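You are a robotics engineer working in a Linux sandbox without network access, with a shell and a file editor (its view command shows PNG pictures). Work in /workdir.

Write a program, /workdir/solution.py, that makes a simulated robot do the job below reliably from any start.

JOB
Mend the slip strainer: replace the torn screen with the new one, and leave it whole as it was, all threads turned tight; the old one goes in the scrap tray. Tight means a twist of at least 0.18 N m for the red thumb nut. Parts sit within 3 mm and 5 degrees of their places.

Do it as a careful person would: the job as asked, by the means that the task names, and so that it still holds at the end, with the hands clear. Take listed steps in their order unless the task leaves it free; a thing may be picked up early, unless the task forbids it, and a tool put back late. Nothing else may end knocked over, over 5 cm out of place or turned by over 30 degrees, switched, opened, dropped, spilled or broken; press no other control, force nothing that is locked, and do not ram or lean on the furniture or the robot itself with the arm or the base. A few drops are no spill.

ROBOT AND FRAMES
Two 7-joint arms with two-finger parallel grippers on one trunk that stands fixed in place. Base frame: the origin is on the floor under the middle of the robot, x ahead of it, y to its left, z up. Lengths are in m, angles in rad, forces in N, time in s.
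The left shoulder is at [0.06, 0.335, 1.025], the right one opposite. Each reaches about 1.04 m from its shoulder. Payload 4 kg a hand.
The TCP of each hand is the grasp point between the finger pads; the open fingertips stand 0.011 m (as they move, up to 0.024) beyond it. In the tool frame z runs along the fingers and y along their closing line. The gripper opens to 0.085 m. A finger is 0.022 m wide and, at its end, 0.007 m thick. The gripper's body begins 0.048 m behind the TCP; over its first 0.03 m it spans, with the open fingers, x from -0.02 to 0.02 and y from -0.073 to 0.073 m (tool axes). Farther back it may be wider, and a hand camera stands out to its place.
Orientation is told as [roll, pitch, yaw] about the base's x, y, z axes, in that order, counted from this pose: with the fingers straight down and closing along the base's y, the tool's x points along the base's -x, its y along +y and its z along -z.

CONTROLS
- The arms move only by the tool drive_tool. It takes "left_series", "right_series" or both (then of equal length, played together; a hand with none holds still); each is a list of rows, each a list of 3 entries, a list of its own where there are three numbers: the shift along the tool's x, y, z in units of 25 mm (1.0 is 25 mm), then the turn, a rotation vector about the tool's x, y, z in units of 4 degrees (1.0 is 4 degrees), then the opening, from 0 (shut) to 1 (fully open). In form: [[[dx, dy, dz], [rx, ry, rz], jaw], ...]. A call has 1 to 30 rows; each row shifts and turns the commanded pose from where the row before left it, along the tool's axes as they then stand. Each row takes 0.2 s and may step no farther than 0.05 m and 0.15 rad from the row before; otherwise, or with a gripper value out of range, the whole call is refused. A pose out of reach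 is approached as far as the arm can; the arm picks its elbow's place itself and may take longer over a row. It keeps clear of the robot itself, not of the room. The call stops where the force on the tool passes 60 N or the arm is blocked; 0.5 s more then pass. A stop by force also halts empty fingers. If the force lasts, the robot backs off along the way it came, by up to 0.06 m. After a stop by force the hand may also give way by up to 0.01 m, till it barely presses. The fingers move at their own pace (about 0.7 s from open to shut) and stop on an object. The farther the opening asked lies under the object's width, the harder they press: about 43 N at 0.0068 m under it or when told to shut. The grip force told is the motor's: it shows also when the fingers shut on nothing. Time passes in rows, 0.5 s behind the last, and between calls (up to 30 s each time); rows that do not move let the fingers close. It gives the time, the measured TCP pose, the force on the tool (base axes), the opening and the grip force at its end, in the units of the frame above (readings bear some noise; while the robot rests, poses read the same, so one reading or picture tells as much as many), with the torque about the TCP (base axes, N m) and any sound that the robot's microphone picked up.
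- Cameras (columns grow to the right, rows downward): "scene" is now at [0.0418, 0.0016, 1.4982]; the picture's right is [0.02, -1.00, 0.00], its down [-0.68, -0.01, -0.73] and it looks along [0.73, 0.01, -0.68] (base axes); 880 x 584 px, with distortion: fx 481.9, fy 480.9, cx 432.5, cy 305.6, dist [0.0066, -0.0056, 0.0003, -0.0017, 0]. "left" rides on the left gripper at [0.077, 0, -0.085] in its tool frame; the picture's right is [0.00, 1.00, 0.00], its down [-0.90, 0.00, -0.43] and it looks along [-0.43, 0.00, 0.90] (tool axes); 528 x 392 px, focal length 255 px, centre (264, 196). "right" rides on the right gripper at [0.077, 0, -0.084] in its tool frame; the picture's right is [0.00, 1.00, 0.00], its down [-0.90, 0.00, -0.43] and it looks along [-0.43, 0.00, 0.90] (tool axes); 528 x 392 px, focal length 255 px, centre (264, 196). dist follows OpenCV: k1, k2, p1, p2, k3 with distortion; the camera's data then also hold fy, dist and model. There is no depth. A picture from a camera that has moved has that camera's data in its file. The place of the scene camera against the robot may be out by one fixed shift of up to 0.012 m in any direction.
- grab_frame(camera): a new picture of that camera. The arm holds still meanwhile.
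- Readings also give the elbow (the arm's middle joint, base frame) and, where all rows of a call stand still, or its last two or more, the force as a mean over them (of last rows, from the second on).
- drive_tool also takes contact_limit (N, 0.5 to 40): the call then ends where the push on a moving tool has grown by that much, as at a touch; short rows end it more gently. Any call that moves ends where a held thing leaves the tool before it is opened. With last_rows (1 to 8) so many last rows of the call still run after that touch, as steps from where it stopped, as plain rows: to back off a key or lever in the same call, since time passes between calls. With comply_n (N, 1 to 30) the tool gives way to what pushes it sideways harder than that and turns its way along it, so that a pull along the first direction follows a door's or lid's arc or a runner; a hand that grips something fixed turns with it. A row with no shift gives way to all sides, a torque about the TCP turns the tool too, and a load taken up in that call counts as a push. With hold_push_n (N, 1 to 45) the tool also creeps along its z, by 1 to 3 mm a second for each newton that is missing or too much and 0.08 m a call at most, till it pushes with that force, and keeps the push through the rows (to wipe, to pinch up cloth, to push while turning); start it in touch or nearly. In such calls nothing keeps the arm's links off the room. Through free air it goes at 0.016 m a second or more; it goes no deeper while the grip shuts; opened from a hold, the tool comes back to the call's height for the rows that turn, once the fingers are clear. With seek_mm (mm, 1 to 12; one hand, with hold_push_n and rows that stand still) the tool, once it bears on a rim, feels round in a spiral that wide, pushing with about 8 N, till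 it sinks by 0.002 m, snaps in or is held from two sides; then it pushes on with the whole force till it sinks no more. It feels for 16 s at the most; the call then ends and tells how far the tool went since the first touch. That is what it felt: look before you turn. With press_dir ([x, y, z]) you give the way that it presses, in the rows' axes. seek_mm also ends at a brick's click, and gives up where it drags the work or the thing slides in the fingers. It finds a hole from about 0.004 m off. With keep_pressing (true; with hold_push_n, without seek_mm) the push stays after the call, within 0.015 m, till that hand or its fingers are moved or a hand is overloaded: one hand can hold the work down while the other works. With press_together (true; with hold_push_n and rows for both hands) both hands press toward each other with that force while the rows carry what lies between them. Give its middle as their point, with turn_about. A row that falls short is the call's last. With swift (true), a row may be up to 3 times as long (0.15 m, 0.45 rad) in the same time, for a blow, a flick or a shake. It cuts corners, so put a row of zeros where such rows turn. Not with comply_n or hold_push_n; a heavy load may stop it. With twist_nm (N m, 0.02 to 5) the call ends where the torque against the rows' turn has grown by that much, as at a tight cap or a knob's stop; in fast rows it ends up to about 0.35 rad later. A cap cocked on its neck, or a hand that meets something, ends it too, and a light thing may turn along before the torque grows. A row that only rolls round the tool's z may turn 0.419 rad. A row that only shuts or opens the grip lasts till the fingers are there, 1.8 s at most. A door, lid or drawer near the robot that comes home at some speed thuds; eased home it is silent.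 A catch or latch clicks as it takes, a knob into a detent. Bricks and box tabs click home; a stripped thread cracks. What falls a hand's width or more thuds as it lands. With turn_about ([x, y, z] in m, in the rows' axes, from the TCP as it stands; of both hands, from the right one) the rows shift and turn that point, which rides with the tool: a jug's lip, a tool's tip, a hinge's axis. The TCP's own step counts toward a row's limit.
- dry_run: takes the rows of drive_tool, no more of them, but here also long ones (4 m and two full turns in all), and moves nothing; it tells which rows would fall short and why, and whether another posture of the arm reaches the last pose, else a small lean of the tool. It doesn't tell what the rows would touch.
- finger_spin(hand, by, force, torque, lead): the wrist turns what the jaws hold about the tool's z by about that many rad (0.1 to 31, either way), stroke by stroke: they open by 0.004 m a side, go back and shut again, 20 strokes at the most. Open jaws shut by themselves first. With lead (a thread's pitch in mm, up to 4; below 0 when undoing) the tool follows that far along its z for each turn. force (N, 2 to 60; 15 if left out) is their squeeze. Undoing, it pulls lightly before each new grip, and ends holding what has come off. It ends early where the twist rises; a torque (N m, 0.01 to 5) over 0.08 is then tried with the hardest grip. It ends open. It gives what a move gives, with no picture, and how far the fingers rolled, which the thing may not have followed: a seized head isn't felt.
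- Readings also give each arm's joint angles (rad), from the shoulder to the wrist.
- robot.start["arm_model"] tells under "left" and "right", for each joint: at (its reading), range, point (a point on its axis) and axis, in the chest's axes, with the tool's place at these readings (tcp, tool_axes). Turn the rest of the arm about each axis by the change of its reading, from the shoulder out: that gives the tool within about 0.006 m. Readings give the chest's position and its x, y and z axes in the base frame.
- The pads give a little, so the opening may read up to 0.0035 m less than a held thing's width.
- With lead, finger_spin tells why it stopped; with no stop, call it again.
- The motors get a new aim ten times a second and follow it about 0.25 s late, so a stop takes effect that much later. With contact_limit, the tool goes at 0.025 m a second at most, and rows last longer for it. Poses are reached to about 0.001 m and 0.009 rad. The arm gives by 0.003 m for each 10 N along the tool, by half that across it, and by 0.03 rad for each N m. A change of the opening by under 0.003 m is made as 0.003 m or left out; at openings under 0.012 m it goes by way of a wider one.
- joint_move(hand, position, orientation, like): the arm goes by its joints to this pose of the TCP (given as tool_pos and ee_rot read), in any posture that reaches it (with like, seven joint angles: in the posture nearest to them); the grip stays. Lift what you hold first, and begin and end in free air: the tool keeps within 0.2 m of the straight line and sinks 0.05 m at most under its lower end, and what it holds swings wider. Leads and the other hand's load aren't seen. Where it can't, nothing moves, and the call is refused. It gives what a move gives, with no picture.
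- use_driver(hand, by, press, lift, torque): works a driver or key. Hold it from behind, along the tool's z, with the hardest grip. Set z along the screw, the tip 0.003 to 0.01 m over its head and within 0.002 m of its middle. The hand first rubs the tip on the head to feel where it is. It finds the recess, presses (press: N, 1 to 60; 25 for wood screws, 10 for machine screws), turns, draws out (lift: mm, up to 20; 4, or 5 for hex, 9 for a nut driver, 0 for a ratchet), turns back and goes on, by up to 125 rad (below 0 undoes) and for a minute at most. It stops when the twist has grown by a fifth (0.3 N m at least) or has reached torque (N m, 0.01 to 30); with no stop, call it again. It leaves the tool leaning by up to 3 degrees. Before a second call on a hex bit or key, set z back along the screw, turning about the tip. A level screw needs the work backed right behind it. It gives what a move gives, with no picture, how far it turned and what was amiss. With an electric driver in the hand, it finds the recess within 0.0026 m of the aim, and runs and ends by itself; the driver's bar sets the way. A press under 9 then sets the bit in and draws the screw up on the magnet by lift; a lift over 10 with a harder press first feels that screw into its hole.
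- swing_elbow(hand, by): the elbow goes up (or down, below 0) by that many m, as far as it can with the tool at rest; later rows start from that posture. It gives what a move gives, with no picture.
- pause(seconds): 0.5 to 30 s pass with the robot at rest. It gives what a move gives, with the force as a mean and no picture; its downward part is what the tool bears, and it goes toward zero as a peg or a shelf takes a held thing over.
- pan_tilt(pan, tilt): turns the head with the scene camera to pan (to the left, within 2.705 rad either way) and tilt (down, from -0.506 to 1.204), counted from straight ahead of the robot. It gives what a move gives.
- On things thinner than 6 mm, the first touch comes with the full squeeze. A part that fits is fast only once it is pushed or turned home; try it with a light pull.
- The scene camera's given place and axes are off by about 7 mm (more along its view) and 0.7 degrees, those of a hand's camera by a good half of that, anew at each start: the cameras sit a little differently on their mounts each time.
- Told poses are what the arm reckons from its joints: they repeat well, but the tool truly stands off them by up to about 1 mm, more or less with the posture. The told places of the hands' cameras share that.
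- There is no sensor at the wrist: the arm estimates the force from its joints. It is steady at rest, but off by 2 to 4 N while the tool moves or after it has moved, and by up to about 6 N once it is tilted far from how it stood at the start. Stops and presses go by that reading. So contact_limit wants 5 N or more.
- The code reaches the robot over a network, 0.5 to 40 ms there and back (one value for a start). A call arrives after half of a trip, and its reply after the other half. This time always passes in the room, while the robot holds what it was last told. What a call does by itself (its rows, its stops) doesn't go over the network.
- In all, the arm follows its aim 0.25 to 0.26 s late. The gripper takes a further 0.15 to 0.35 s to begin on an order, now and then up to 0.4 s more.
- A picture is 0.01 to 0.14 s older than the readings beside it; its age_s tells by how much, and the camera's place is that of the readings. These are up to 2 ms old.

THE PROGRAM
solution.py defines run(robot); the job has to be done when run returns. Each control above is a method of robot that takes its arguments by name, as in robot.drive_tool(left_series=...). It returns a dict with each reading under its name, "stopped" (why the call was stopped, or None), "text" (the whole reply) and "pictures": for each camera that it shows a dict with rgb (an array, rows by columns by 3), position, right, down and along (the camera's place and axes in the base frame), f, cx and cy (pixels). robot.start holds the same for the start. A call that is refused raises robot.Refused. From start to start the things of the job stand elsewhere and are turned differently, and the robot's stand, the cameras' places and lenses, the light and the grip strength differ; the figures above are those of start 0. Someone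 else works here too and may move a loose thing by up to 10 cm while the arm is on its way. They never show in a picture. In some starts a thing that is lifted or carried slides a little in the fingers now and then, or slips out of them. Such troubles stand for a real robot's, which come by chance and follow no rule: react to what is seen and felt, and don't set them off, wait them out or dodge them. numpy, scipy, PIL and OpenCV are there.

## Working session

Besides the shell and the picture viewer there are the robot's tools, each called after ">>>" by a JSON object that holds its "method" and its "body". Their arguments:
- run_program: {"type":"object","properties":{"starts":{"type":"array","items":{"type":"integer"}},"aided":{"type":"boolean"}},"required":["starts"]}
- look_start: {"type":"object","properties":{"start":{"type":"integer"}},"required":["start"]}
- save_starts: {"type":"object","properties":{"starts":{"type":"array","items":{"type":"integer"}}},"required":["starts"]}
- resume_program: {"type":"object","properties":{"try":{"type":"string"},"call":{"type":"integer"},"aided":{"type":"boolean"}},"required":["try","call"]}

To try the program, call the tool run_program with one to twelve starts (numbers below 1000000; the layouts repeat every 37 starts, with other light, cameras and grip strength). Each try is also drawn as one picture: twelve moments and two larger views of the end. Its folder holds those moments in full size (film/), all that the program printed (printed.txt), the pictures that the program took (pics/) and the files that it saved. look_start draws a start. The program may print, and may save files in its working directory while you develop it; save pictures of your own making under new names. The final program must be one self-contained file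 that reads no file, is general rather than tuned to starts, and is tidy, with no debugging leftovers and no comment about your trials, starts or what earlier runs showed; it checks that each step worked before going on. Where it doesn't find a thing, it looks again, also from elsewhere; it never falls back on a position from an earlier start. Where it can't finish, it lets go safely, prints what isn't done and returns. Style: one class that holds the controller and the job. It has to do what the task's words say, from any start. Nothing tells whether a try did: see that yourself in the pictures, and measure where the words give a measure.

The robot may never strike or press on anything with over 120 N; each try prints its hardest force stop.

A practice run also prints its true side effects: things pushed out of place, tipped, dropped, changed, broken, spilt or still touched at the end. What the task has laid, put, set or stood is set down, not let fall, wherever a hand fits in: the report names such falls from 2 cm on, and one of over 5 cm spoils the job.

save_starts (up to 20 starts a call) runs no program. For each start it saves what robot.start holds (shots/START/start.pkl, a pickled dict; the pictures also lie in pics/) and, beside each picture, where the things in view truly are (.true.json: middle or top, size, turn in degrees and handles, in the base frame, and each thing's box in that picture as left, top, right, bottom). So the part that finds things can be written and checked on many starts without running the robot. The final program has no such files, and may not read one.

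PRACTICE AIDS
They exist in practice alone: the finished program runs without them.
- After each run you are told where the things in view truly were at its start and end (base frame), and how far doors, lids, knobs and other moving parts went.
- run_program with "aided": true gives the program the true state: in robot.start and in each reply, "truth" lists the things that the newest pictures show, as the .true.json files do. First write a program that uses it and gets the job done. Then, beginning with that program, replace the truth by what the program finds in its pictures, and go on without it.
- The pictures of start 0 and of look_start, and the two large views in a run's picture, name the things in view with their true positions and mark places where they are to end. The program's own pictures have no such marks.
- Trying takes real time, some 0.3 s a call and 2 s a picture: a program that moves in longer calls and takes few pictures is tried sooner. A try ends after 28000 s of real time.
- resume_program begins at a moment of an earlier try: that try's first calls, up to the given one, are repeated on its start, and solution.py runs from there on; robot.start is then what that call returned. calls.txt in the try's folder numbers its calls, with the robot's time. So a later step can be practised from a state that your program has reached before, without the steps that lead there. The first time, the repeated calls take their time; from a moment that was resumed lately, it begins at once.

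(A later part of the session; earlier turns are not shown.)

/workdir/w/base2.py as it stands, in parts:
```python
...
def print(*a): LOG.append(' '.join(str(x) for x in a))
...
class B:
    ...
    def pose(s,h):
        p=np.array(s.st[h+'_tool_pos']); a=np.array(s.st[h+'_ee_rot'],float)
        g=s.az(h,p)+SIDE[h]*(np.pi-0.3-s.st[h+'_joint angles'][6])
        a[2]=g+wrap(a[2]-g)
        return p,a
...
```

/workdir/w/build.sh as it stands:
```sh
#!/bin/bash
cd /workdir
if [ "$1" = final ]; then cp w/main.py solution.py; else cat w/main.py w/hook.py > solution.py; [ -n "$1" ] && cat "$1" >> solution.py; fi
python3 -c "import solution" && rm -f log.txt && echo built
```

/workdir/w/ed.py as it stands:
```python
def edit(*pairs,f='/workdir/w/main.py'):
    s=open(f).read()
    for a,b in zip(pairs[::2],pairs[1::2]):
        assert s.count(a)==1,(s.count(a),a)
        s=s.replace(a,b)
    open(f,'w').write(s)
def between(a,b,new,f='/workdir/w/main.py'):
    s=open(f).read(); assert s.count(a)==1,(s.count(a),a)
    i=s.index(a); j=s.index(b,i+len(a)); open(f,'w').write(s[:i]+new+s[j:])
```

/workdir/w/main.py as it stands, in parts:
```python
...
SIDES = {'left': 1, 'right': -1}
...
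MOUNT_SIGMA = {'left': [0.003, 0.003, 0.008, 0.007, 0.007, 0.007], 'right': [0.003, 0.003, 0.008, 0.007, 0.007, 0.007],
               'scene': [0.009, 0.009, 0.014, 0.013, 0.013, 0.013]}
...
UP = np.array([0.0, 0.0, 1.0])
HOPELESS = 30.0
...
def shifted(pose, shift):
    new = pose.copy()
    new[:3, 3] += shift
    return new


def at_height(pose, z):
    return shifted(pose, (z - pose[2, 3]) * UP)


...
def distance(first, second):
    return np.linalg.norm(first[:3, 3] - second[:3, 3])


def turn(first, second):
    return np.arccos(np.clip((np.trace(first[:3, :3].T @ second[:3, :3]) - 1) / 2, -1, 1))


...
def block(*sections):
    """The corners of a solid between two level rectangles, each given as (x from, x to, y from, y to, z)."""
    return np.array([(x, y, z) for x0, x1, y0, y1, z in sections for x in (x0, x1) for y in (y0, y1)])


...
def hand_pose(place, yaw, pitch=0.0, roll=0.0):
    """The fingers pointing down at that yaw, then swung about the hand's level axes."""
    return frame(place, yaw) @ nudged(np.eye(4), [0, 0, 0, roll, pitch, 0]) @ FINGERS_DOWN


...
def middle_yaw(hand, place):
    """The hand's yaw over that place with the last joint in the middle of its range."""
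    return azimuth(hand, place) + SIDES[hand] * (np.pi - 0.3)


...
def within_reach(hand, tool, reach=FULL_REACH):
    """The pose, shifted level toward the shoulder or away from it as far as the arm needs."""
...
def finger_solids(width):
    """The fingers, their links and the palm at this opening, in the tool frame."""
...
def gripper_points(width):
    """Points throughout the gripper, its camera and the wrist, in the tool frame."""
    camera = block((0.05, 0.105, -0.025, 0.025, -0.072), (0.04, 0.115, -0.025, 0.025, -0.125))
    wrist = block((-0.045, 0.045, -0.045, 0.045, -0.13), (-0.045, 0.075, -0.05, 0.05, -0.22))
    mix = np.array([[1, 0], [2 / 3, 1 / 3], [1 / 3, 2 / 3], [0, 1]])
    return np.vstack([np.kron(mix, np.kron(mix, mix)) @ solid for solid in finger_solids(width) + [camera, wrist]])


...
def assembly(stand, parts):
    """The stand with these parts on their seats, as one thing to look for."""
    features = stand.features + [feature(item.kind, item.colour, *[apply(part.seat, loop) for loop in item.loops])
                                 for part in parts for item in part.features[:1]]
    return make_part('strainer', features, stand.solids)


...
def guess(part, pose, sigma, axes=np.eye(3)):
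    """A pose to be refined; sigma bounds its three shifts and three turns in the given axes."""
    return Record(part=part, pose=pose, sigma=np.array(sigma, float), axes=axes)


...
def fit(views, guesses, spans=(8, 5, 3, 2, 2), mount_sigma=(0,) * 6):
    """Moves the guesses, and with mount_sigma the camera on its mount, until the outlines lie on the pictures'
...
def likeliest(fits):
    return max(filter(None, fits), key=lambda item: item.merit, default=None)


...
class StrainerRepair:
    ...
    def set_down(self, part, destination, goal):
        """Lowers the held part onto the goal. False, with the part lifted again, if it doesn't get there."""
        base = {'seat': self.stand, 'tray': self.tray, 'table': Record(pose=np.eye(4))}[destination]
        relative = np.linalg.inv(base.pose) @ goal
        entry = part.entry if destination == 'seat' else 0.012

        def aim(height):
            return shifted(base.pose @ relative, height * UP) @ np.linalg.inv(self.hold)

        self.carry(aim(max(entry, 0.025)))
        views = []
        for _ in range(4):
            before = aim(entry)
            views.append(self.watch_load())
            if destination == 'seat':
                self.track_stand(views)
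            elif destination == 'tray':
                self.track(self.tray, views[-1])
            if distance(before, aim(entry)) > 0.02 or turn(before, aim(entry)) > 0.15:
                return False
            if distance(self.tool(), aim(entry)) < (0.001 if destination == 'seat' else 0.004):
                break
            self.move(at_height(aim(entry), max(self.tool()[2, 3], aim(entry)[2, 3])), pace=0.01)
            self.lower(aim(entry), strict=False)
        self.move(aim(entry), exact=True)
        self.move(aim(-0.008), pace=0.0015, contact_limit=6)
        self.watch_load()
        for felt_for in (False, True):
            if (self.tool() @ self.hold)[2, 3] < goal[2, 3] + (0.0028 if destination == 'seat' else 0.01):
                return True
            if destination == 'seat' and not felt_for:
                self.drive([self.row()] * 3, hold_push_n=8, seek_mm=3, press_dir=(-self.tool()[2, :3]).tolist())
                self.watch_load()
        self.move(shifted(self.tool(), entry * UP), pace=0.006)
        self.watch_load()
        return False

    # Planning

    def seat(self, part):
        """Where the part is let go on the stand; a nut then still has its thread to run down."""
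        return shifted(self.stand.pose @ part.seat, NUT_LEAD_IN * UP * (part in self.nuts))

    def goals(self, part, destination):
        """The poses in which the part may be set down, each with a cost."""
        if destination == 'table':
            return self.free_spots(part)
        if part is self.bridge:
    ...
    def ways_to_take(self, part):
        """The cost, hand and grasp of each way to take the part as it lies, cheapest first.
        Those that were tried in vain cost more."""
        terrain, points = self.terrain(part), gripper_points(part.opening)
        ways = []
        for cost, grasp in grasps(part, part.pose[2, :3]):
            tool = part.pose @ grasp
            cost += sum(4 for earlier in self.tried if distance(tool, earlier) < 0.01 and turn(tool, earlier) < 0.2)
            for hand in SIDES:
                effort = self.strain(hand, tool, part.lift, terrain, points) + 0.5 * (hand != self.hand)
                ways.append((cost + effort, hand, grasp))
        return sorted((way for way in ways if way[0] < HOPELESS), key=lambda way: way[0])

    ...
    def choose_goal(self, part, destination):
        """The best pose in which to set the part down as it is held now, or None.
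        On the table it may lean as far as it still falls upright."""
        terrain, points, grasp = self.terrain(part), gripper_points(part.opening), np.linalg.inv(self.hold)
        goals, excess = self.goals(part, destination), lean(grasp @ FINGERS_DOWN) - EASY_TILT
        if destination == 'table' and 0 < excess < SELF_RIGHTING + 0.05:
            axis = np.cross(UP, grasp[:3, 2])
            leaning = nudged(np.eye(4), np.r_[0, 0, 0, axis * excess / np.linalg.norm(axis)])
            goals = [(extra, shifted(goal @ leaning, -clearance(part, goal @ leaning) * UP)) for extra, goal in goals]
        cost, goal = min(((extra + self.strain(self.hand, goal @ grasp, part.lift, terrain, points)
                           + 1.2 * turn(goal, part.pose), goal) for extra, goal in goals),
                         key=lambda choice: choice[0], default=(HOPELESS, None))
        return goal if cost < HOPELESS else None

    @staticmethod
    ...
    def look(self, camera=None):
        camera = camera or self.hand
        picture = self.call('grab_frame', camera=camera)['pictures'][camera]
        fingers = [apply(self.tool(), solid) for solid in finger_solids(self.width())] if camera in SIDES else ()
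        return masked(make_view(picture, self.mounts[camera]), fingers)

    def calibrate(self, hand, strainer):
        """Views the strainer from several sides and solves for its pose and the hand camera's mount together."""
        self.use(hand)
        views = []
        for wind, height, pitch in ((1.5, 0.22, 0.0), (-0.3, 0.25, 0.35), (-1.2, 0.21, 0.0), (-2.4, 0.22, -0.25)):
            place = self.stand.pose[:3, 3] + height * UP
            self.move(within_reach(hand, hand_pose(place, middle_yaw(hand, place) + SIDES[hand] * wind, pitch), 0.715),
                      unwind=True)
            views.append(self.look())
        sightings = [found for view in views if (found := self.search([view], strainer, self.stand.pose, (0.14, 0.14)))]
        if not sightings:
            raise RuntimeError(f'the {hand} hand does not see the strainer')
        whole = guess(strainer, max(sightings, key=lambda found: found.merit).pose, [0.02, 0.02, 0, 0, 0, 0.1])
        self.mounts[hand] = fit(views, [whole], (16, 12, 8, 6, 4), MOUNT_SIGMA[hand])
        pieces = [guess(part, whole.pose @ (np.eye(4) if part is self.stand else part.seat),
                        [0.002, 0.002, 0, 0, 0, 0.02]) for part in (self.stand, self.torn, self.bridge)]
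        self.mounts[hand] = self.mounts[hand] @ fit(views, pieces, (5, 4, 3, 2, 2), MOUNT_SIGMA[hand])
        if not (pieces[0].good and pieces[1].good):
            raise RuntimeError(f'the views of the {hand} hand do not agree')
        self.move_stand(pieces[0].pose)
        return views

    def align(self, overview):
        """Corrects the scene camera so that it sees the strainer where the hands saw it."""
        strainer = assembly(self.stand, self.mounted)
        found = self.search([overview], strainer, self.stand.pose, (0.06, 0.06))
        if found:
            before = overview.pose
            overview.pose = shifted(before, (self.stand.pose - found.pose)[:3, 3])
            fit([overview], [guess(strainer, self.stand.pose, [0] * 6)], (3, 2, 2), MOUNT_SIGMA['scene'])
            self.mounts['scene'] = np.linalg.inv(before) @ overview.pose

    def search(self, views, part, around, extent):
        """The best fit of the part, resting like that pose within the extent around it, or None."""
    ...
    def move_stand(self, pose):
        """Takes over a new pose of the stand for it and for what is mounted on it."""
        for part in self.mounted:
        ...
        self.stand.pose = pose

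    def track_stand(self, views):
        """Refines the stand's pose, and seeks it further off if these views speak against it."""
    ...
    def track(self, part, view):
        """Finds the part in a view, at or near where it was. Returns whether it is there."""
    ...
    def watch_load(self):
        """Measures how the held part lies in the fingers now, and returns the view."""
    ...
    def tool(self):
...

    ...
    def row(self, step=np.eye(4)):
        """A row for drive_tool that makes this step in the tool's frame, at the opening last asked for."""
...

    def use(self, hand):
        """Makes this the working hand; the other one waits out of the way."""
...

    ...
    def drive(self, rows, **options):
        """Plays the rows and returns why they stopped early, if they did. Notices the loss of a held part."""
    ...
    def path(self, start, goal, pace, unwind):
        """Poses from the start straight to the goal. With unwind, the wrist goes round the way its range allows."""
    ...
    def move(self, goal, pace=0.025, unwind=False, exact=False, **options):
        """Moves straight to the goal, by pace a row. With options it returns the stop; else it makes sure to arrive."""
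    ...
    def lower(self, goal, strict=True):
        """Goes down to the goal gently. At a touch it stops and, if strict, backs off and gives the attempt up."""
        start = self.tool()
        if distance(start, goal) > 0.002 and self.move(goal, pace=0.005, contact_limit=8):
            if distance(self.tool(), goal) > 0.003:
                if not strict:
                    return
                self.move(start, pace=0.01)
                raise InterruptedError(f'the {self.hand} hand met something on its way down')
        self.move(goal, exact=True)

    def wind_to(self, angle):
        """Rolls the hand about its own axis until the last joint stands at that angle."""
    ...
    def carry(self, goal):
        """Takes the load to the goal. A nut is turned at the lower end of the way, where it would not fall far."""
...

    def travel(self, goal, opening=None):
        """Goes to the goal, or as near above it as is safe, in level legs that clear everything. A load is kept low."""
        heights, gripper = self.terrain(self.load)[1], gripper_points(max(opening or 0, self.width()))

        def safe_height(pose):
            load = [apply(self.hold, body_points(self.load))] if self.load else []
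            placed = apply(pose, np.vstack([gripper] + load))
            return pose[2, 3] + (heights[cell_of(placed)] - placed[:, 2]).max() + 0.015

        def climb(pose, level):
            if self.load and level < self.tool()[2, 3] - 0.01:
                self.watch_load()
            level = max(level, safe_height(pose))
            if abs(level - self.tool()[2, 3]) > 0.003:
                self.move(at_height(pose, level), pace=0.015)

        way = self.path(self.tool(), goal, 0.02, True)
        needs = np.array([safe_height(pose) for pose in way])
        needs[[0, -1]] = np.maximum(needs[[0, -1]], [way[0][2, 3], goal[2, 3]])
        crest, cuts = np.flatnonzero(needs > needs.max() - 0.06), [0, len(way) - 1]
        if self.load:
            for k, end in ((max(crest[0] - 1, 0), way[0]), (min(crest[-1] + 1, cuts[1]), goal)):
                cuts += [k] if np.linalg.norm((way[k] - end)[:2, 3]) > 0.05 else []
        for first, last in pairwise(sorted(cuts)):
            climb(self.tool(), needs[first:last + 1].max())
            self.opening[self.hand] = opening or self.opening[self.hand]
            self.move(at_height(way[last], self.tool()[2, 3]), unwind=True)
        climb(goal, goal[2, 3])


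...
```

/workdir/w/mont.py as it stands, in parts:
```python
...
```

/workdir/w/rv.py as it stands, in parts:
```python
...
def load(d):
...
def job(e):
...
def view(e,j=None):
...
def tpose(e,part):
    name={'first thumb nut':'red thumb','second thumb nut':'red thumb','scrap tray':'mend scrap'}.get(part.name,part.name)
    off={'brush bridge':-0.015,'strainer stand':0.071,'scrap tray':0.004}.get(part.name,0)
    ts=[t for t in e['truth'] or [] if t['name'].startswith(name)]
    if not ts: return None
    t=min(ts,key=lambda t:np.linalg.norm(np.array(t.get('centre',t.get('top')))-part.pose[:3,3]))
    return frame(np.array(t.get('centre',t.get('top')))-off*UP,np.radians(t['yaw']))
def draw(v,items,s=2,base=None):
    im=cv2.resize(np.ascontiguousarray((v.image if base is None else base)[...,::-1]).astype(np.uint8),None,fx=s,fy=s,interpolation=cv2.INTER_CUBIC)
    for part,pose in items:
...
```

View /workdir/w/a.png

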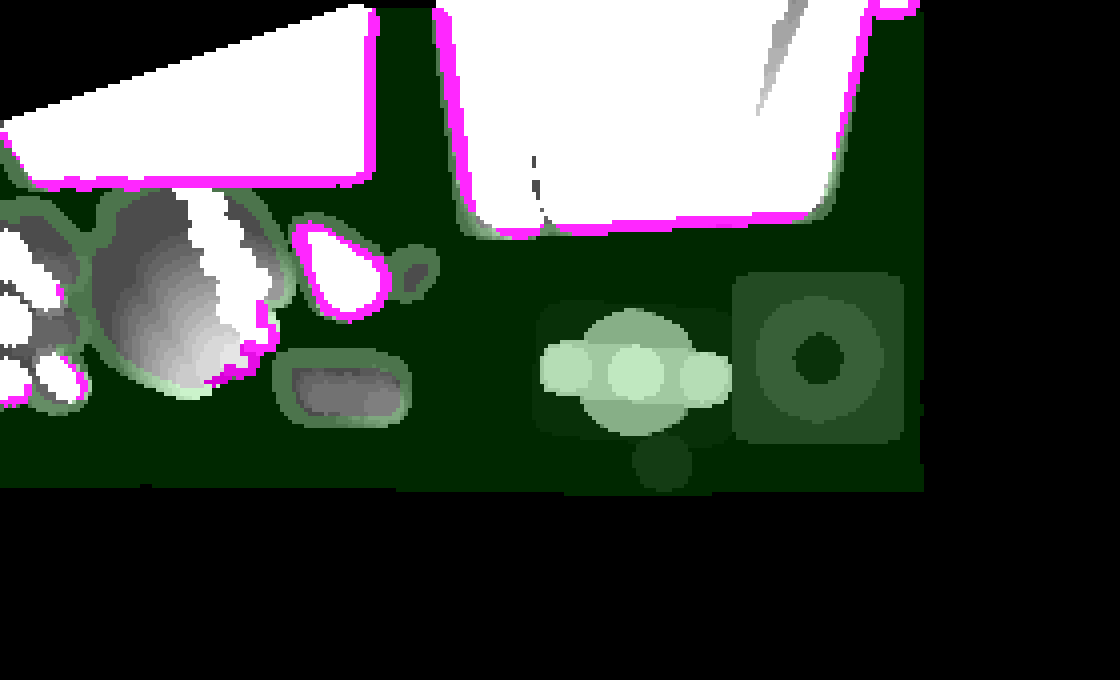

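```bash
cd /workdir/w; python3 - <<'EOF'
from ed import *
edit("""    wrist = block((-0.045, 0.045, -0.045, 0.045, -0.13), (-0.045, 0.075, -0.05, 0.05, -0.22))
    mix = np.array([[1, 0], [2 / 3, 1 / 3], [1 / 3, 2 / 3], [0, 1]])
    return np.vstack([np.kron(mix, np.kron(mix, mix)) @ solid for solid in finger_solids(width) + [camera, wrist]])
""","""    back = block((-0.061, -0.035, -0.023, 0.023, -0.08), (-0.061, -0.035, -0.023, 0.023, -0.135))
    wrist = block((-0.045, 0.088, -0.048, 0.048, -0.135), (-0.045, 0.075, -0.05, 0.05, -0.22))
    mix = np.array([[1, 0], [2 / 3, 1 / 3], [1 / 3, 2 / 3], [0, 1]])
    solids = finger_solids(width) + [camera, back, wrist]
    return np.vstack([np.kron(mix, np.kron(mix, mix)) @ solid for solid in solids])
""")
between("    def calibrate(self, hand, strainer):","    def align(self",'''    def calibrate(self, hand, strainer):
        """Views the strainer from several sides and solves for its pose and the hand camera's mount together.
        If the views do not agree, it takes new ones from further up."""
        self.use(hand)
        for height in (0.22, 0.26, 0.3):
            views = []
            for wind, rise, pitch in ((1.5, 0.0, 0.0), (-0.3, 0.03, 0.35), (-1.2, -0.01, 0.0), (-2.4, 0.0, -0.25)):
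                place = self.stand.pose[:3, 3] + (height + rise) * UP
                lookout = hand_pose(place, middle_yaw(hand, place) + SIDES[hand] * wind, pitch)
                self.move(within_reach(hand, lookout, 0.715), unwind=True)
                views.append(self.look())
            found = likeliest(self.search([view], strainer, self.stand.pose, (0.14, 0.14)) for view in views)
            whole = guess(strainer, (found or self.stand).pose, [0.02, 0.02, 0, 0, 0, 0.1])
            mount = fit(views, [whole], (16, 12, 8, 6, 4), MOUNT_SIGMA[hand])
            pieces = [guess(part, whole.pose @ (np.eye(4) if part is self.stand else part.seat),
                            [0.002, 0.002, 0, 0, 0, 0.02]) for part in (self.stand, self.torn, self.bridge)]
            mount = mount @ fit(views, pieces, (5, 4, 3, 2, 2), MOUNT_SIGMA[hand])
            if all(piece.good and piece.agreement > 0.85 for piece in pieces[:2]):
                self.mounts[hand] = mount
                self.move_stand(pieces[0].pose)
                return views
        raise RuntimeError(f'the {hand} hand does not see the strainer clearly')

''')
between("        self.carry(aim(max(entry, 0.025)))\n","    # Planning",'''        self.carry(aim(max(entry, 0.025)))
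        views, touches = [], 0
        for _ in range(4):
            before = aim(entry)
            views.append(self.watch_load())
            if destination == 'seat':
                self.track_stand(views)
            elif destination == 'tray':
                self.track(self.tray, views[-1])
            if distance(before, aim(entry)) > 0.02 or turn(before, aim(entry)) > 0.15:
                return False
            if touches > 1 or distance(self.tool(), aim(entry)) < (0.001 if destination == 'seat' else 0.004):
                break
            self.move(at_height(aim(entry), max(self.tool()[2, 3], aim(entry)[2, 3])), pace=0.01)
            touches += not self.lower(aim(entry), strict=False)
        if distance(self.tool(), aim(entry)) < 0.004:
            self.move(aim(entry), exact=True)
            if self.touch_down(aim(-0.008), goal, destination == 'seat'):
                return True
        self.tried.append(aim(0.0))
        self.move(shifted(self.tool(), entry * UP), pace=0.006)
        self.watch_load()
        return False

    def touch_down(self, limit, goal, snug):
        """Sinks toward the limit until the load bears; a snug fit is felt for. Returns whether it is at the goal."""
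        def is_down():
            self.watch_load()
            return self.load.pose[2, 3] < goal[2, 3] + (0.0028 if snug else 0.01)

        self.move(limit, pace=0.0015, contact_limit=6)
        if is_down():
            return True
        if snug:
            self.drive([self.row()] * 3, hold_push_n=8, seek_mm=3, press_dir=(-self.tool()[2, :3]).tolist())
        return snug and is_down()

''')
edit("""        \"\"\"Goes down to the goal gently. At a touch it stops and, if strict, backs off and gives the attempt up.\"\"\"
""","""        \"\"\"Goes down to the goal gently and returns whether it got there.
        At a touch it stops and, if strict, backs off and gives the attempt up.\"\"\"
""","""                if not strict:
                    return
""","""                if not strict:
                    return False
""","""met something on its way down')
        self.move(goal, exact=True)
""","""met something on its way down')
        self.move(goal, exact=True)
        return True
""",
"""                return None
        raise InterruptedError(f'the {self.hand} hand does not reach its goal')
""","""                return None
            if miss > 0.004 and np.linalg.norm(self.state[f'{self.hand}_ft_force']) > 15:
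                break
        raise InterruptedError(f'the {self.hand} hand does not reach its goal')
""",
"""        \"\"\"The cost, hand and grasp of each way to take the part as it lies, cheapest first.
        Those that were tried in vain cost more.\"\"\"
""","""        \"\"\"The cost, hand and grasp of each way to take the part as it lies, cheapest first.\"\"\"
""",
"""            cost += sum(4 for earlier in self.tried if distance(tool, earlier) < 0.01 and turn(tool, earlier) < 0.2)
""","""            cost += self.futility(tool, 0.01, 0.2)
""",
"""                           + 1.2 * turn(goal, part.pose), goal) for extra, goal in goals),
                         key=lambda choice: choice[0], default=(HOPELESS, None))
        return goal if cost < HOPELESS else None
""","""                           + self.futility(goal @ grasp, 0.04, 0.8) + 1.2 * turn(goal, part.pose), goal)
                          for extra, goal in goals), key=lambda choice: choice[0], default=(HOPELESS, None))
        return goal if cost < HOPELESS else None

    def futility(self, tool, gap, angle):
        \"\"\"The cost of a hand pose for being within that gap and angle of poses that were tried in vain.\"\"\"
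        return 4 * sum(distance(tool, earlier) < gap and turn(tool, earlier) < angle for earlier in self.tried)
""",
"""        crest, cuts = np.flatnonzero(needs > needs.max() - 0.06), [0, len(way) - 1]
        if self.load:
            for k, end in ((max(crest[0] - 1, 0), way[0]), (min(crest[-1] + 1, cuts[1]), goal)):
                cuts += [k] if np.linalg.norm((way[k] - end)[:2, 3]) > 0.05 else []
""","""        cuts = [0, len(way) - 1]
        for level in np.arange(needs.min() + 0.015, needs.max() - 0.03, 0.02) if self.load else ():
            for k in np.clip(np.flatnonzero(needs > level)[[0, -1]] + [-1, 1], 0, len(way) - 1):
                if all(np.linalg.norm((way[k] - way[cut])[:2, 3]) > 0.045 for cut in cuts):
                    cuts.append(k)
""")
EOF
cd /workdir; cat > w/t29.py <<'EOF'
import sys,glob; sys.path.insert(0,'w')
from rv import *
from multiprocessing import Pool
def one(d):
    L=load(d[5:]); out=[]
    if len(L)<9: return []
    for a in (1,5):
        es=L[a:a+4]; hand=es[0]['cam']
        if any(e['cam']!=hand for e in es) or hand=='scene': continue
        j=job(es[0]); s=assembly(j.stand,j.mounted); views=[view(e) for e in es]
        whole=guess(s,j.stand.pose,[0.02,0.02,0,0,0,0.1]); m=fit(views,[whole],(16,12,8,6,4),MOUNT_SIGMA[hand])
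        P=[guess(p,whole.pose@(np.eye(4) if p is j.stand else p.seat),[0.002,0.002,0,0,0,0.02]) for p in (j.stand,j.torn,j.bridge)]
        fit(views,P,(5,4,3,2,2),MOUNT_SIGMA[hand]); t=tpose(es[0],j.stand)
        out.append((d[5:],hand,1000*distance(t,P[0].pose) if t is not None else -1,P[0].seen,P[0].agreement,P[1].seen,P[1].agreement))
    return out
if __name__=='__main__':
    R=[r for o in Pool(4).map(one,sorted(glob.glob('runs/0[12][4-9]_start*')+glob.glob('runs/02[0-2]_start*'))[-70:] and [d for d in sorted(glob.glob('runs/0[12]*_start*')) if glob.glob(d+'/log.pkl')][-75:]) for r in o]
    A=np.array([r[2:] for r in R]); print(len(A)); print(np.percentile(A,[0,2,10,50,100],axis=0))
    for r in R:
        if r[2]>4 or min(r[4],r[6])<0.9: print(r[:2],np.round(r[2:],2))
EOF
nproc; timeout 550 python3 w/t29.py
```

```text
2
126
[[ 0.0624  0.1268  0.2528  0.0594  0.282 ]
 [ 0.0982  0.1324  0.2796  0.0749  0.3302]
 [ 0.3598  0.397   0.9399  0.6385  0.9906]
 [ 0.8922  0.4623  0.9556  0.679   0.9933]
 [34.1572  0.5647  0.9756  0.7191  0.9968]]
('016_start1023', 'left') [34.16  0.13  0.25  0.06  0.28]
('020_start1030', 'left') [24.53  0.16  0.27  0.1   0.49]
('021_start1041', 'left') [22.23  0.13  0.29  0.07  0.33]
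('022_start1041', 'left') [22.01  0.13  0.3   0.08  0.33]
('024_start2006', 'left') [22.18  0.13  0.26  0.07  0.3 ]
```

```bash
cd /workdir; mv runs/024_start1055 runs/x024_start1055; timeout 570 python3 w/t13.py '024*' ; mv runs/x024_start1055 runs/024_start1055
```

```text
start1050 r0.6+0.1/0.00/13cm l2.8+0.5/0.00/22cm r0.9+0.7/0.25/18cm r0.0+0.5/0.00/23cm l0.0+1.4/0.00/22cm r0.7+0.9/0.25/18cm r0.9+1.1/0.30/22cm r0.1+0.3/0.00/13cm 2s
start1051 l0.6+0.0/0.00/11cm l0.6+0.2/0.00/34cm l0.3+0.1/0.00/18cm r0.2+0.6/0.00/29cm l0.4+0.2/0.00/20cm l0.1+0.3/0.00/18cm l0.4+0.3/0.00/34cm l0.0+0.2/0.00/11cm 2s
start1052 l0.6+0.0/0.00/12cm l0.6+0.2/0.00/9cm l0.3+1.8/0.00/18cm l0.0+0.6/0.00/28cm l0.0+0.0/0.00/17cm l1.8+0.3/0.00/18cm l1.5+0.4/0.00/9cm l0.0+0.3/0.00/12cm 2s
start1053 l0.6+0.8/0.00/10cm r1.9+0.7/0.00/11cm l0.9+0.8/0.25/18cm r0.6+0.7/0.00/27cm l1.5+1.5/0.45/17cm l0.8+0.9/0.25/18cm l0.9+1.1/0.30/11cm l0.2+0.5/0.00/10cm 3s
start1054 l0.6+0.0/0.00/12cm l0.6+0.1/0.00/10cm l0.4+0.0/0.00/19cm l0.9+1.2/0.30/29cm l0.9+0.9/0.30/17cm l0.0+0.4/0.00/19cm l1.4+0.2/0.00/10cm l0.0+0.2/0.00/12cm 3s
start1056 l0.6+0.0/0.00/14cm l0.6+1.4/0.00/9cm l1.1+2.6/0.25/17cm l0.0+0.9/0.00/31cm l1.5+1.5/0.45/19cm l2.6+1.1/0.25/17cm l1.5+0.4/0.00/9cm l0.0+0.2/0.00/14cm 3s
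start1057 r0.6+0.1/0.00/13cm l2.8+0.0/0.00/18cm r1.9+0.8/0.25/20cm r0.8+0.9/0.00/21cm l0.0+1.1/0.00/25cm r0.8+1.9/0.25/20cm r0.9+1.1/0.30/18cm r0.1+0.3/0.00/13cm 2s
start1058 l0.6+1.8/0.00/9cm l0.6+1.1/0.00/14cm l0.2+0.3/0.00/18cm r0.1+0.6/0.00/27cm l0.9+0.9/0.30/26cm l0.3+0.2/0.00/18cm l1.1+0.2/0.00/14cm l3.6+1.4/0.00/9cm 3s
start1059 l0.6+0.1/0.00/12cm r0.6+0.6/0.00/12cm l0.2+0.3/0.00/24cm r0.0+0.5/0.00/24cm l0.9+0.9/0.30/22cm l0.3+0.2/0.00/24cm r0.4+0.2/0.00/12cm r0.0+0.2/0.00/12cm 3s
start1060 l0.6+0.0/0.00/13cm r0.6+0.1/0.00/12cm l0.2+0.4/0.00/24cm r0.1+0.6/0.00/26cm l0.9+0.9/0.30/19cm l0.4+0.2/0.00/24cm r0.1+0.3/0.00/12cm l0.0+0.2/0.00/13cm 3s
start2006 r0.6+0.2/0.00/11cm l0.6+0.3/0.00/14cm l2.0+0.0/0.00/21cm r0.1+0.6/0.00/25cm l0.7+0.3/0.00/24cm l0.0+2.0/0.00/21cm l1.3+0.8/0.00/14cm r0.6+0.2/0.00/11cm 2s
```

```bash
cd /workdir; cp w/main.py w/main_v7.py; w/build.sh
```

```text
built
```

>>> {"method": "run_program", "body": {"starts": [1054,1055,1061,1062,1063,1064,1065,1066,1067,1068,1069,1070], "aided": true}}

```text
start 1054: the program ran to its end; ended at 1454 s after 432 calls; force stops 0; side effects: none; picture: runs/027_start1054/film.png
truly, at the start (base frame, m): strainer stand middle [0.644, 0.16, 0.811], turned -97.0 degrees; new screen middle [0.813, 0.135, 0.76], turned 173.0 degrees; brush bridge middle [0.644, 0.16, 0.853], turned -97.0 degrees; red thumb nut middle [0.654, 0.244, 0.876], turned -97.0 degrees; red thumb nut middle [0.634, 0.076, 0.876], turned -97.0 degrees; torn screen middle [0.644, 0.16, 0.827], turned -97.0 degrees; mend scrap top [0.7, -0.128, 0.744], turned -90.0 degrees; square rod middle [0.655, 0.424, 0.781], turned -90.0 degrees; square rod middle [0.655, 0.46, 0.781], turned -90.0 degrees;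 scrap tray middle [0.7, -0.128, 0.754], turned -90.0 degrees; square rod middle [0.655, 0.496, 0.781], turned -90.0 degrees; rod block middle [0.655, 0.46, 0.752], turned -90.0 degrees
truly, at the end (base frame, m): strainer stand middle [0.644, 0.16, 0.811], turned -97.0 degrees; new screen middle [0.644, 0.159, 0.827], turned 161.0 degrees; brush bridge middle [0.645, 0.16, 0.853], turned -97.0 degrees; red thumb nut middle [0.654, 0.244, 0.876], turned -26.0 degrees; red thumb nut middle [0.634, 0.076, 0.876], turned -64.0 degrees; torn screen middle [0.7, -0.128, 0.764], turned -93.0 degrees; mend scrap top [0.7, -0.128, 0.744], turned -90.0 degrees; square rod middle [0.655, 0.496, 0.781], turned -90.0 degrees; square rod middle [0.655, 0.46, 0.781], turned -90.0 degrees; square rod middle [0.655, 0.424, 0.781], turned -90.0 degrees; rod block middle [0.655, 0.46, 0.752], turned -90.0 degrees
The strainer is mended and the torn screen lies in the scrap tray.
calls 432 time 1454 cpu 83

start 1055: the program ran to its end; ended at 1508 s after 436 calls; force stops 0; side effects: none; picture: runs/027_start1055/film.png
truly, at the start (base frame, m): strainer stand middle [0.652, 0.094, 0.811], turned -94.0 degrees; new screen middle [0.817, 0.024, 0.76], turned -26.0 degrees; brush bridge middle [0.652, 0.094, 0.853], turned -94.0 degrees; red thumb nut middle [0.658, 0.179, 0.876], turned -94.0 degrees; red thumb nut middle [0.647, 0.01, 0.876], turned -94.0 degrees; torn screen middle [0.652, 0.094, 0.827], turned -94.0 degrees; mend scrap top [0.718, -0.168, 0.744], turned 84.0 degrees; square rod middle [0.655, 0.274, 0.781], turned -90.0 degrees; square rod middle [0.655, 0.31, 0.781], turned -90.0 degrees; square rod middle [0.655, 0.346, 0.781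], turned -90.0 degrees; rod block middle [0.655, 0.31, 0.752], turned -90.0 degrees; upturned bud vase middle [0.795, 0.31, 0.799], turned -90.0 degrees
truly, at the end (base frame, m): strainer stand middle [0.652, 0.095, 0.811], turned -93.0 degrees; new screen middle [0.652, 0.095, 0.827], turned -25.0 degrees; brush bridge middle [0.653, 0.094, 0.853], turned -94.0 degrees; red thumb nut middle [0.657, 0.179, 0.876], turned -56.0 degrees; red thumb nut middle [0.647, 0.01, 0.876], turned 92.0 degrees; torn screen middle [0.717, -0.168, 0.764], turned -108.0 degrees; mend scrap top [0.718, -0.168, 0.744], turned 84.0 degrees
The strainer is mended and the torn screen lies in the scrap tray.
calls 436 time 1508 cpu 88

start 1061: the program ran to its end; ended at 1460 s after 424 calls; force stops 0; side effects: none; picture: runs/027_start1061/film.png
truly, at the start (base frame, m): strainer stand middle [0.664, 0.077, 0.811], turned -96.0 degrees; new screen middle [0.845, 0.093, 0.76], turned -22.0 degrees; brush bridge middle [0.664, 0.077, 0.853], turned -96.0 degrees; red thumb nut middle [0.672, 0.161, 0.876], turned -96.0 degrees; red thumb nut middle [0.656, -0.008, 0.876], turned -96.0 degrees; torn screen middle [0.664, 0.077, 0.827], turned -96.0 degrees; mend scrap top [0.716, -0.17, 0.744], turned 51.0 degrees; square rod middle [0.655, 0.324, 0.781], turned -90.0 degrees; square rod middle [0.655, 0.36, 0.781], turned -90.0 degrees; square rod middle [0.655, 0.396, 0.781], turned -90.0 degrees; rod block middle [0.655, 0.36, 0.752], turned -90.0 degrees; upturned bud vase middle [0.795, 0.36, 0.799], turned -90.0 degrees
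truly, at the end (base frame, m): strainer stand middle [0.664, 0.077, 0.811], turned -96.0 degrees; new screen middle [0.664, 0.076, 0.827], turned -34.0 degrees; brush bridge middle [0.664, 0.077, 0.853], turned -96.0 degrees; red thumb nut middle [0.672, 0.161, 0.876], turned -52.0 degrees; red thumb nut middle [0.655, -0.008, 0.876], turned -77.0 degrees; torn screen middle [0.716, -0.17, 0.764], turned -88.0 degrees; mend scrap top [0.716, -0.17, 0.744], turned 51.0 degrees; square rod middle [0.655, 0.396, 0.781], turned -90.0 degrees
The strainer is mended and the torn screen lies in the scrap tray.
calls 424 time 1460 cpu 85

start 1062: the program ran to its end; ended at 1444 s after 424 calls; force stops 0; side effects: none; picture: runs/027_start1062/film.png
truly, at the start (base frame, m): strainer stand middle [0.644, 0.122, 0.811], turned -87.0 degrees; new screen middle [0.761, 0.335, 0.76], turned -94.0 degrees; brush bridge middle [0.644, 0.122, 0.853], turned -87.0 degrees; red thumb nut middle [0.64, 0.207, 0.876], turned -87.0 degrees; red thumb nut middle [0.648, 0.037, 0.876], turned -87.0 degrees; torn screen middle [0.644, 0.122, 0.827], turned -87.0 degrees; mend scrap top [0.65, -0.128, 0.744], turned -90.0 degrees; scrap tray middle [0.65, -0.128, 0.754], turned -90.0 degrees
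truly, at the end (base frame, m): strainer stand middle [0.644, 0.122, 0.811], turned -87.0 degrees; new screen middle [0.644, 0.123, 0.827], turned -108.0 degrees; brush bridge middle [0.644, 0.122, 0.853], turned -88.0 degrees; red thumb nut middle [0.64, 0.207, 0.876], turned -4.0 degrees; red thumb nut middle [0.648, 0.037, 0.876], turned -61.0 degrees; torn screen middle [0.65, -0.126, 0.764], turned -85.0 degrees; mend scrap top [0.65, -0.128, 0.744], turned -90.0 degrees; square rod middle [0.605, 0.496, 0.781], turned -90.0 degrees; square rod middle [0.605, 0.46, 0.781], turned -90.0 degrees; square rod middle [0.605, 0.424, 0.781], turned -90.0 degrees; rod block middle [0.605, 0.46, 0.752], turned -90.0 degrees
The strainer is mended and the torn screen lies in the scrap tray.
calls 424 time 1444 cpu 82

start 1063: the program ran to its end; ended at 1467 s after 438 calls; force stops 0; side effects: none; picture: runs/027_start1063/film.png
truly, at the start (base frame, m): strainer stand middle [0.591, 0.145, 0.811], turned -95.0 degrees; new screen middle [0.763, 0.217, 0.76], turned -86.0 degrees; brush bridge middle [0.591, 0.145, 0.853], turned -95.0 degrees; red thumb nut middle [0.598, 0.229, 0.876], turned -95.0 degrees; red thumb nut middle [0.584, 0.06, 0.876], turned -95.0 degrees; torn screen middle [0.591, 0.145, 0.827], turned -95.0 degrees; mend scrap top [0.669, -0.109, 0.744], turned 3.0 degrees; square rod middle [0.605, 0.396, 0.781], turned -90.0 degrees; square rod middle [0.605, 0.36, 0.781], turned -90.0 degrees; square rod middle [0.605, 0.324, 0.781], turned -90.0 degrees; rod block middle [0.605, 0.36, 0.752], turned -90.0 degrees; upturned bud vase middle [0.745, 0.36, 0.799], turned -90.0 degrees; scrap tray middle [0.669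, -0.109, 0.754], turned 3.0 degrees; bisque collar middle [0.745, 0.36, 0.755], turned -90.0 degrees; chuck plate middle [0.72, 0.555, 0.753], turned -90.0 degrees
truly, at the end (base frame, m): strainer stand middle [0.59, 0.145, 0.811], turned -95.0 degrees; new screen middle [0.591, 0.145, 0.827], turned -90.0 degrees; brush bridge middle [0.59, 0.146, 0.853], turned -95.0 degrees; red thumb nut middle [0.598, 0.229, 0.876], turned 5.0 degrees; red thumb nut middle [0.583, 0.06, 0.876], turned -43.0 degrees; torn screen middle [0.669, -0.108, 0.764], turned -87.0 degrees; mend scrap top [0.669, -0.109, 0.744], turned 3.0 degrees; square rod middle [0.605, 0.396, 0.781], turned -90.0 degrees; square rod middle [0.605, 0.36, 0.781], turned -90.0 degrees; rod block middle [0.605, 0.36, 0.752], turned -90.0 degrees
The strainer is mended and the torn screen lies in the scrap tray.
calls 438 time 1468 cpu 81

start 1064: the program ran to its end; ended at 1502 s after 473 calls; force stops 0; side effects: none; picture: runs/027_start1064/film.png
truly, at the start (base frame, m): strainer stand middle [0.622, 0.111, 0.811], turned -95.0 degrees; new screen middle [0.799, 0.161, 0.76], turned 6.0 degrees; brush bridge middle [0.622, 0.111, 0.853], turned -95.0 degrees; red thumb nut middle [0.629, 0.196, 0.876], turned -95.0 degrees; red thumb nut middle [0.615, 0.027, 0.876], turned -95.0 degrees; torn screen middle [0.622, 0.111, 0.827], turned -95.0 degrees; mend scrap top [0.7, -0.178, 0.744], turned -90.0 degrees; square rod middle [0.655, 0.374, 0.781], turned -90.0 degrees; scrap tray middle [0.7, -0.178, 0.754], turned -90.0 degrees; square rod middle [0.655, 0.41, 0.781], turned -90.0 degrees
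truly, at the end (base frame, m): strainer stand middle [0.621, 0.112, 0.811], turned -95.0 degrees; new screen middle [0.622, 0.111, 0.827], turned -18.0 degrees; brush bridge middle [0.621, 0.112, 0.853], turned -95.0 degrees; red thumb nut middle [0.628, 0.196, 0.876], turned -33.0 degrees; red thumb nut middle [0.614, 0.027, 0.876], turned -53.0 degrees; torn screen middle [0.699, -0.178, 0.764], turned -90.0 degrees; mend scrap top [0.7, -0.178, 0.744], turned -90.0 degrees; square rod middle [0.655, 0.446, 0.781], turned -90.0 degrees; square rod middle [0.655, 0.41, 0.781], turned -90.0 degrees
The strainer is mended and the torn screen lies in the scrap tray.
calls 473 time 1502 cpu 82

start 1065: the program ran to its end; ended at 1512 s after 457 calls; force stops 0; side effects: none; picture: runs/027_start1065/film.png
truly, at the start (base frame, m): strainer stand middle [0.654, 0.073, 0.811], turned -98.0 degrees; new screen middle [0.827, 0.089, 0.76], turned -160.0 degrees; brush bridge middle [0.654, 0.073, 0.853], turned -98.0 degrees; red thumb nut middle [0.667, 0.157, 0.876], turned -98.0 degrees; red thumb nut middle [0.642, -0.011, 0.876], turned -98.0 degrees; torn screen middle [0.654, 0.073, 0.827], turned -98.0 degrees; mend scrap top [0.664, -0.215, 0.744], turned -6.0 degrees; square rod middle [0.655, 0.274, 0.781], turned -90.0 degrees; square rod middle [0.655, 0.31, 0.781], turned -90.0 degrees; square rod middle [0.655, 0.346, 0.781], turned -90.0 degrees; rod block middle [0.655, 0.31, 0.752], turned -90.0 degrees
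truly, at the end (base frame, m): strainer stand middle [0.654, 0.073, 0.811], turned -98.0 degrees; new screen middle [0.655, 0.073, 0.827], turned -173.0 degrees; brush bridge middle [0.654, 0.072, 0.853], turned -99.0 degrees; red thumb nut middle [0.667, 0.157, 0.876], turned -50.0 degrees; red thumb nut middle [0.642, -0.011, 0.876], turned -75.0 degrees; torn screen middle [0.664, -0.215, 0.764], turned -96.0 degrees; mend scrap top [0.664, -0.215, 0.744], turned -6.0 degrees
Trying again: the second thumb nut is not where it was.
The strainer is mended and the torn screen lies in the scrap tray.
calls 457 time 1512 cpu 92

start 1066: the program ran to its end; ended at 1492 s after 437 calls; force stops 0; side effects: none; picture: runs/027_start1066/film.png
truly, at the start (base frame, m): strainer stand middle [0.677, 0.023, 0.811], turned -93.0 degrees; new screen middle [0.846, 0.061, 0.76], turned -60.0 degrees; brush bridge middle [0.677, 0.023, 0.853], turned -93.0 degrees; red thumb nut middle [0.681, 0.108, 0.876], turned -93.0 degrees; red thumb nut middle [0.673, -0.062, 0.876], turned -93.0 degrees; torn screen middle [0.677, 0.023, 0.827], turned -93.0 degrees; mend scrap top [0.755, -0.223, 0.744], turned 131.0 degrees; square rod middle [0.705, 0.224, 0.781], turned -90.0 degrees; square rod middle [0.705, 0.26, 0.781], turned -90.0 degrees; square rod middle [0.705, 0.296, 0.781], turned -90.0 degrees; rod block middle [0.705, 0.26, 0.752], turned -90.0 degrees
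truly, at the end (base frame, m): strainer stand middle [0.677, 0.023, 0.811], turned -93.0 degrees; new screen middle [0.677, 0.024, 0.827], turned -67.0 degrees; brush bridge middle [0.677, 0.024, 0.853], turned -93.0 degrees; red thumb nut middle [0.681, 0.108, 0.876], turned 94.0 degrees; red thumb nut middle [0.672, -0.061, 0.876], turned -124.0 degrees; torn screen middle [0.754, -0.222, 0.764], turned -94.0 degrees; mend scrap top [0.755, -0.223, 0.744], turned 131.0 degrees
The strainer is mended and the torn screen lies in the scrap tray.
calls 437 time 1492 cpu 86

start 1067: the program ran to its end; ended at 1509 s after 443 calls; force stops 0; side effects: none; picture: runs/027_start1067/film.png
truly, at the start (base frame, m): strainer stand middle [0.696, -0.067, 0.811], turned -84.0 degrees; new screen middle [0.751, 0.152, 0.76], turned -70.0 degrees; brush bridge middle [0.696, -0.067, 0.853], turned -84.0 degrees; red thumb nut middle [0.687, 0.018, 0.876], turned -84.0 degrees; red thumb nut middle [0.704, -0.151, 0.876], turned -84.0 degrees; torn screen middle [0.696, -0.067, 0.827], turned -84.0 degrees; mend scrap top [0.7, -0.278, 0.744], turned -90.0 degrees; square rod middle [0.655, 0.274, 0.781], turned -90.0 degrees; square rod middle [0.655, 0.31, 0.781], turned -90.0 degrees
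truly, at the end (base frame, m): strainer stand middle [0.695, -0.066, 0.811], turned -84.0 degrees; new screen middle [0.695, -0.067, 0.827], turned -83.0 degrees; brush bridge middle [0.696, -0.065, 0.853], turned -84.0 degrees; red thumb nut middle [0.686, 0.018, 0.876], turned 121.0 degrees; red thumb nut middle [0.704, -0.151, 0.876], turned -41.0 degrees; torn screen middle [0.699, -0.279, 0.764], turned -76.0 degrees; mend scrap top [0.7, -0.278, 0.744], turned -90.0 degrees
The strainer is mended and the torn screen lies in the scrap tray.
calls 443 time 1509 cpu 78

start 1068: the program ran to its end; ended at 1542 s after 460 calls; force stops 0; side effects: none; picture: runs/027_start1068/film.png
truly, at the start (base frame, m): strainer stand middle [0.576, -0.03, 0.811], turned -90.0 degrees; new screen middle [0.749, -0.086, 0.76], turned 62.0 degrees; brush bridge middle [0.576, -0.03, 0.853], turned -90.0 degrees; red thumb nut middle [0.575, 0.055, 0.876], turned -90.0 degrees; red thumb nut middle [0.576, -0.115, 0.876], turned -90.0 degrees; torn screen middle [0.576, -0.03, 0.827], turned -90.0 degrees; mend scrap top [0.65, -0.278, 0.744], turned -90.0 degrees; square rod middle [0.605, 0.274, 0.781], turned -90.0 degrees; square rod middle [0.605, 0.31, 0.781], turned -90.0 degrees; scrap tray middle [0.65, -0.278, 0.754], turned -90.0 degrees; square rod middle [0.605, 0.346, 0.781], turned -90.0 degrees; rod block middle [0.605, 0.31, 0.752], turned -90.0 degrees; upturned bud vase middle [0.745, 0.31, 0.799], turned -90.0 degrees
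truly, at the end (base frame, m): strainer stand middle [0.575, -0.03, 0.811], turned -90.0 degrees; new screen middle [0.575, -0.03, 0.827], turned 68.0 degrees; brush bridge middle [0.576, -0.03, 0.853], turned -90.0 degrees; red thumb nut middle [0.575, 0.055, 0.876], turned -166.0 degrees; red thumb nut middle [0.575, -0.115, 0.876], turned -7.0 degrees; torn screen middle [0.652, -0.277, 0.764], turned -90.0 degrees; mend scrap top [0.65, -0.278, 0.744], turned -90.0 degrees; square rod middle [0.605, 0.346, 0.781], turned -90.0 degrees
The strainer is mended and the torn screen lies in the scrap tray.
calls 460 time 1542 cpu 86

start 1069: the program ran to its end; ended at 1453 s after 429 calls; force stops 0; side effects: none; picture: runs/027_start1069/film.png
truly, at the start (base frame, m): strainer stand middle [0.682, -0.062, 0.811], turned -92.0 degrees; new screen middle [0.622, 0.166, 0.76], turned -87.0 degrees; brush bridge middle [0.682, -0.062, 0.853], turned -92.0 degrees; red thumb nut middle [0.685, 0.023, 0.876], turned -92.0 degrees; red thumb nut middle [0.679, -0.147, 0.876], turned -92.0 degrees; torn screen middle [0.682, -0.062, 0.827], turned -92.0 degrees; mend scrap top [0.65, -0.278, 0.744], turned -90.0 degrees; scrap tray middle [0.65, -0.278, 0.754], turned -90.0 degrees; square rod middle [0.605, 0.274, 0.781], turned -90.0 degrees; square rod middle [0.605, 0.31, 0.781], turned -90.0 degrees; square rod middle [0.605, 0.346, 0.781], turned -90.0 degrees; rod block middle [0.605, 0.31, 0.752], turned -90.0 degrees
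truly, at the end (base frame, m): strainer stand middle [0.682, -0.062, 0.811], turned -92.0 degrees; new screen middle [0.682, -0.062, 0.827], turned -85.0 degrees; brush bridge middle [0.682, -0.062, 0.853], turned -93.0 degrees; red thumb nut middle [0.685, 0.023, 0.876], turned -68.0 degrees; red thumb nut middle [0.679, -0.147, 0.876], turned -99.0 degrees; torn screen middle [0.652, -0.286, 0.764], turned -120.0 degrees; mend scrap top [0.65, -0.278, 0.744], turned -90.0 degrees; square rod middle [0.605, 0.346, 0.781], turned -90.0 degrees
The strainer is mended and the torn screen lies in the scrap tray.
calls 429 time 1453 cpu 86

start 1070: the program ran to its end; ended at 1426 s after 426 calls; force stops 0; side effects: none; picture: runs/027_start1070/film.png
truly, at the start (base frame, m): strainer stand middle [0.614, -0.102, 0.811], turned -91.0 degrees; new screen middle [0.705, 0.097, 0.76], turned 78.0 degrees; brush bridge middle [0.614, -0.102, 0.853], turned -91.0 degrees; red thumb nut middle [0.615, -0.017, 0.876], turned -91.0 degrees; red thumb nut middle [0.613, -0.187, 0.876], turned -91.0 degrees; torn screen middle [0.614, -0.102, 0.827], turned -91.0 degrees; mend scrap top [0.65, -0.328, 0.744], turned -90.0 degrees; scrap tray middle [0.65, -0.328, 0.754], turned -90.0 degrees; square rod middle [0.605, 0.224, 0.781], turned -90.0 degrees; square rod middle [0.605, 0.26, 0.781], turned -90.0 degrees; square rod middle [0.605, 0.296, 0.781], turned -90.0 degrees; rod block middle [0.605, 0.26, 0.752], turned -90.0 degrees
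truly, at the end (base frame, m): strainer stand middle [0.614, -0.102, 0.811], turned -91.0 degrees; new screen middle [0.614, -0.101, 0.827], turned 47.0 degrees; brush bridge middle [0.614, -0.102, 0.853], turned -90.0 degrees; red thumb nut middle [0.614, -0.017, 0.876], turned -42.0 degrees; red thumb nut middle [0.613, -0.187, 0.876], turned -86.0 degrees; torn screen middle [0.65, -0.327, 0.764], turned -90.0 degrees; mend scrap top [0.65, -0.328, 0.744], turned -90.0 degrees
The strainer is mended and the torn screen lies in the scrap tray.
calls 426 time 1426 cpu 79
```

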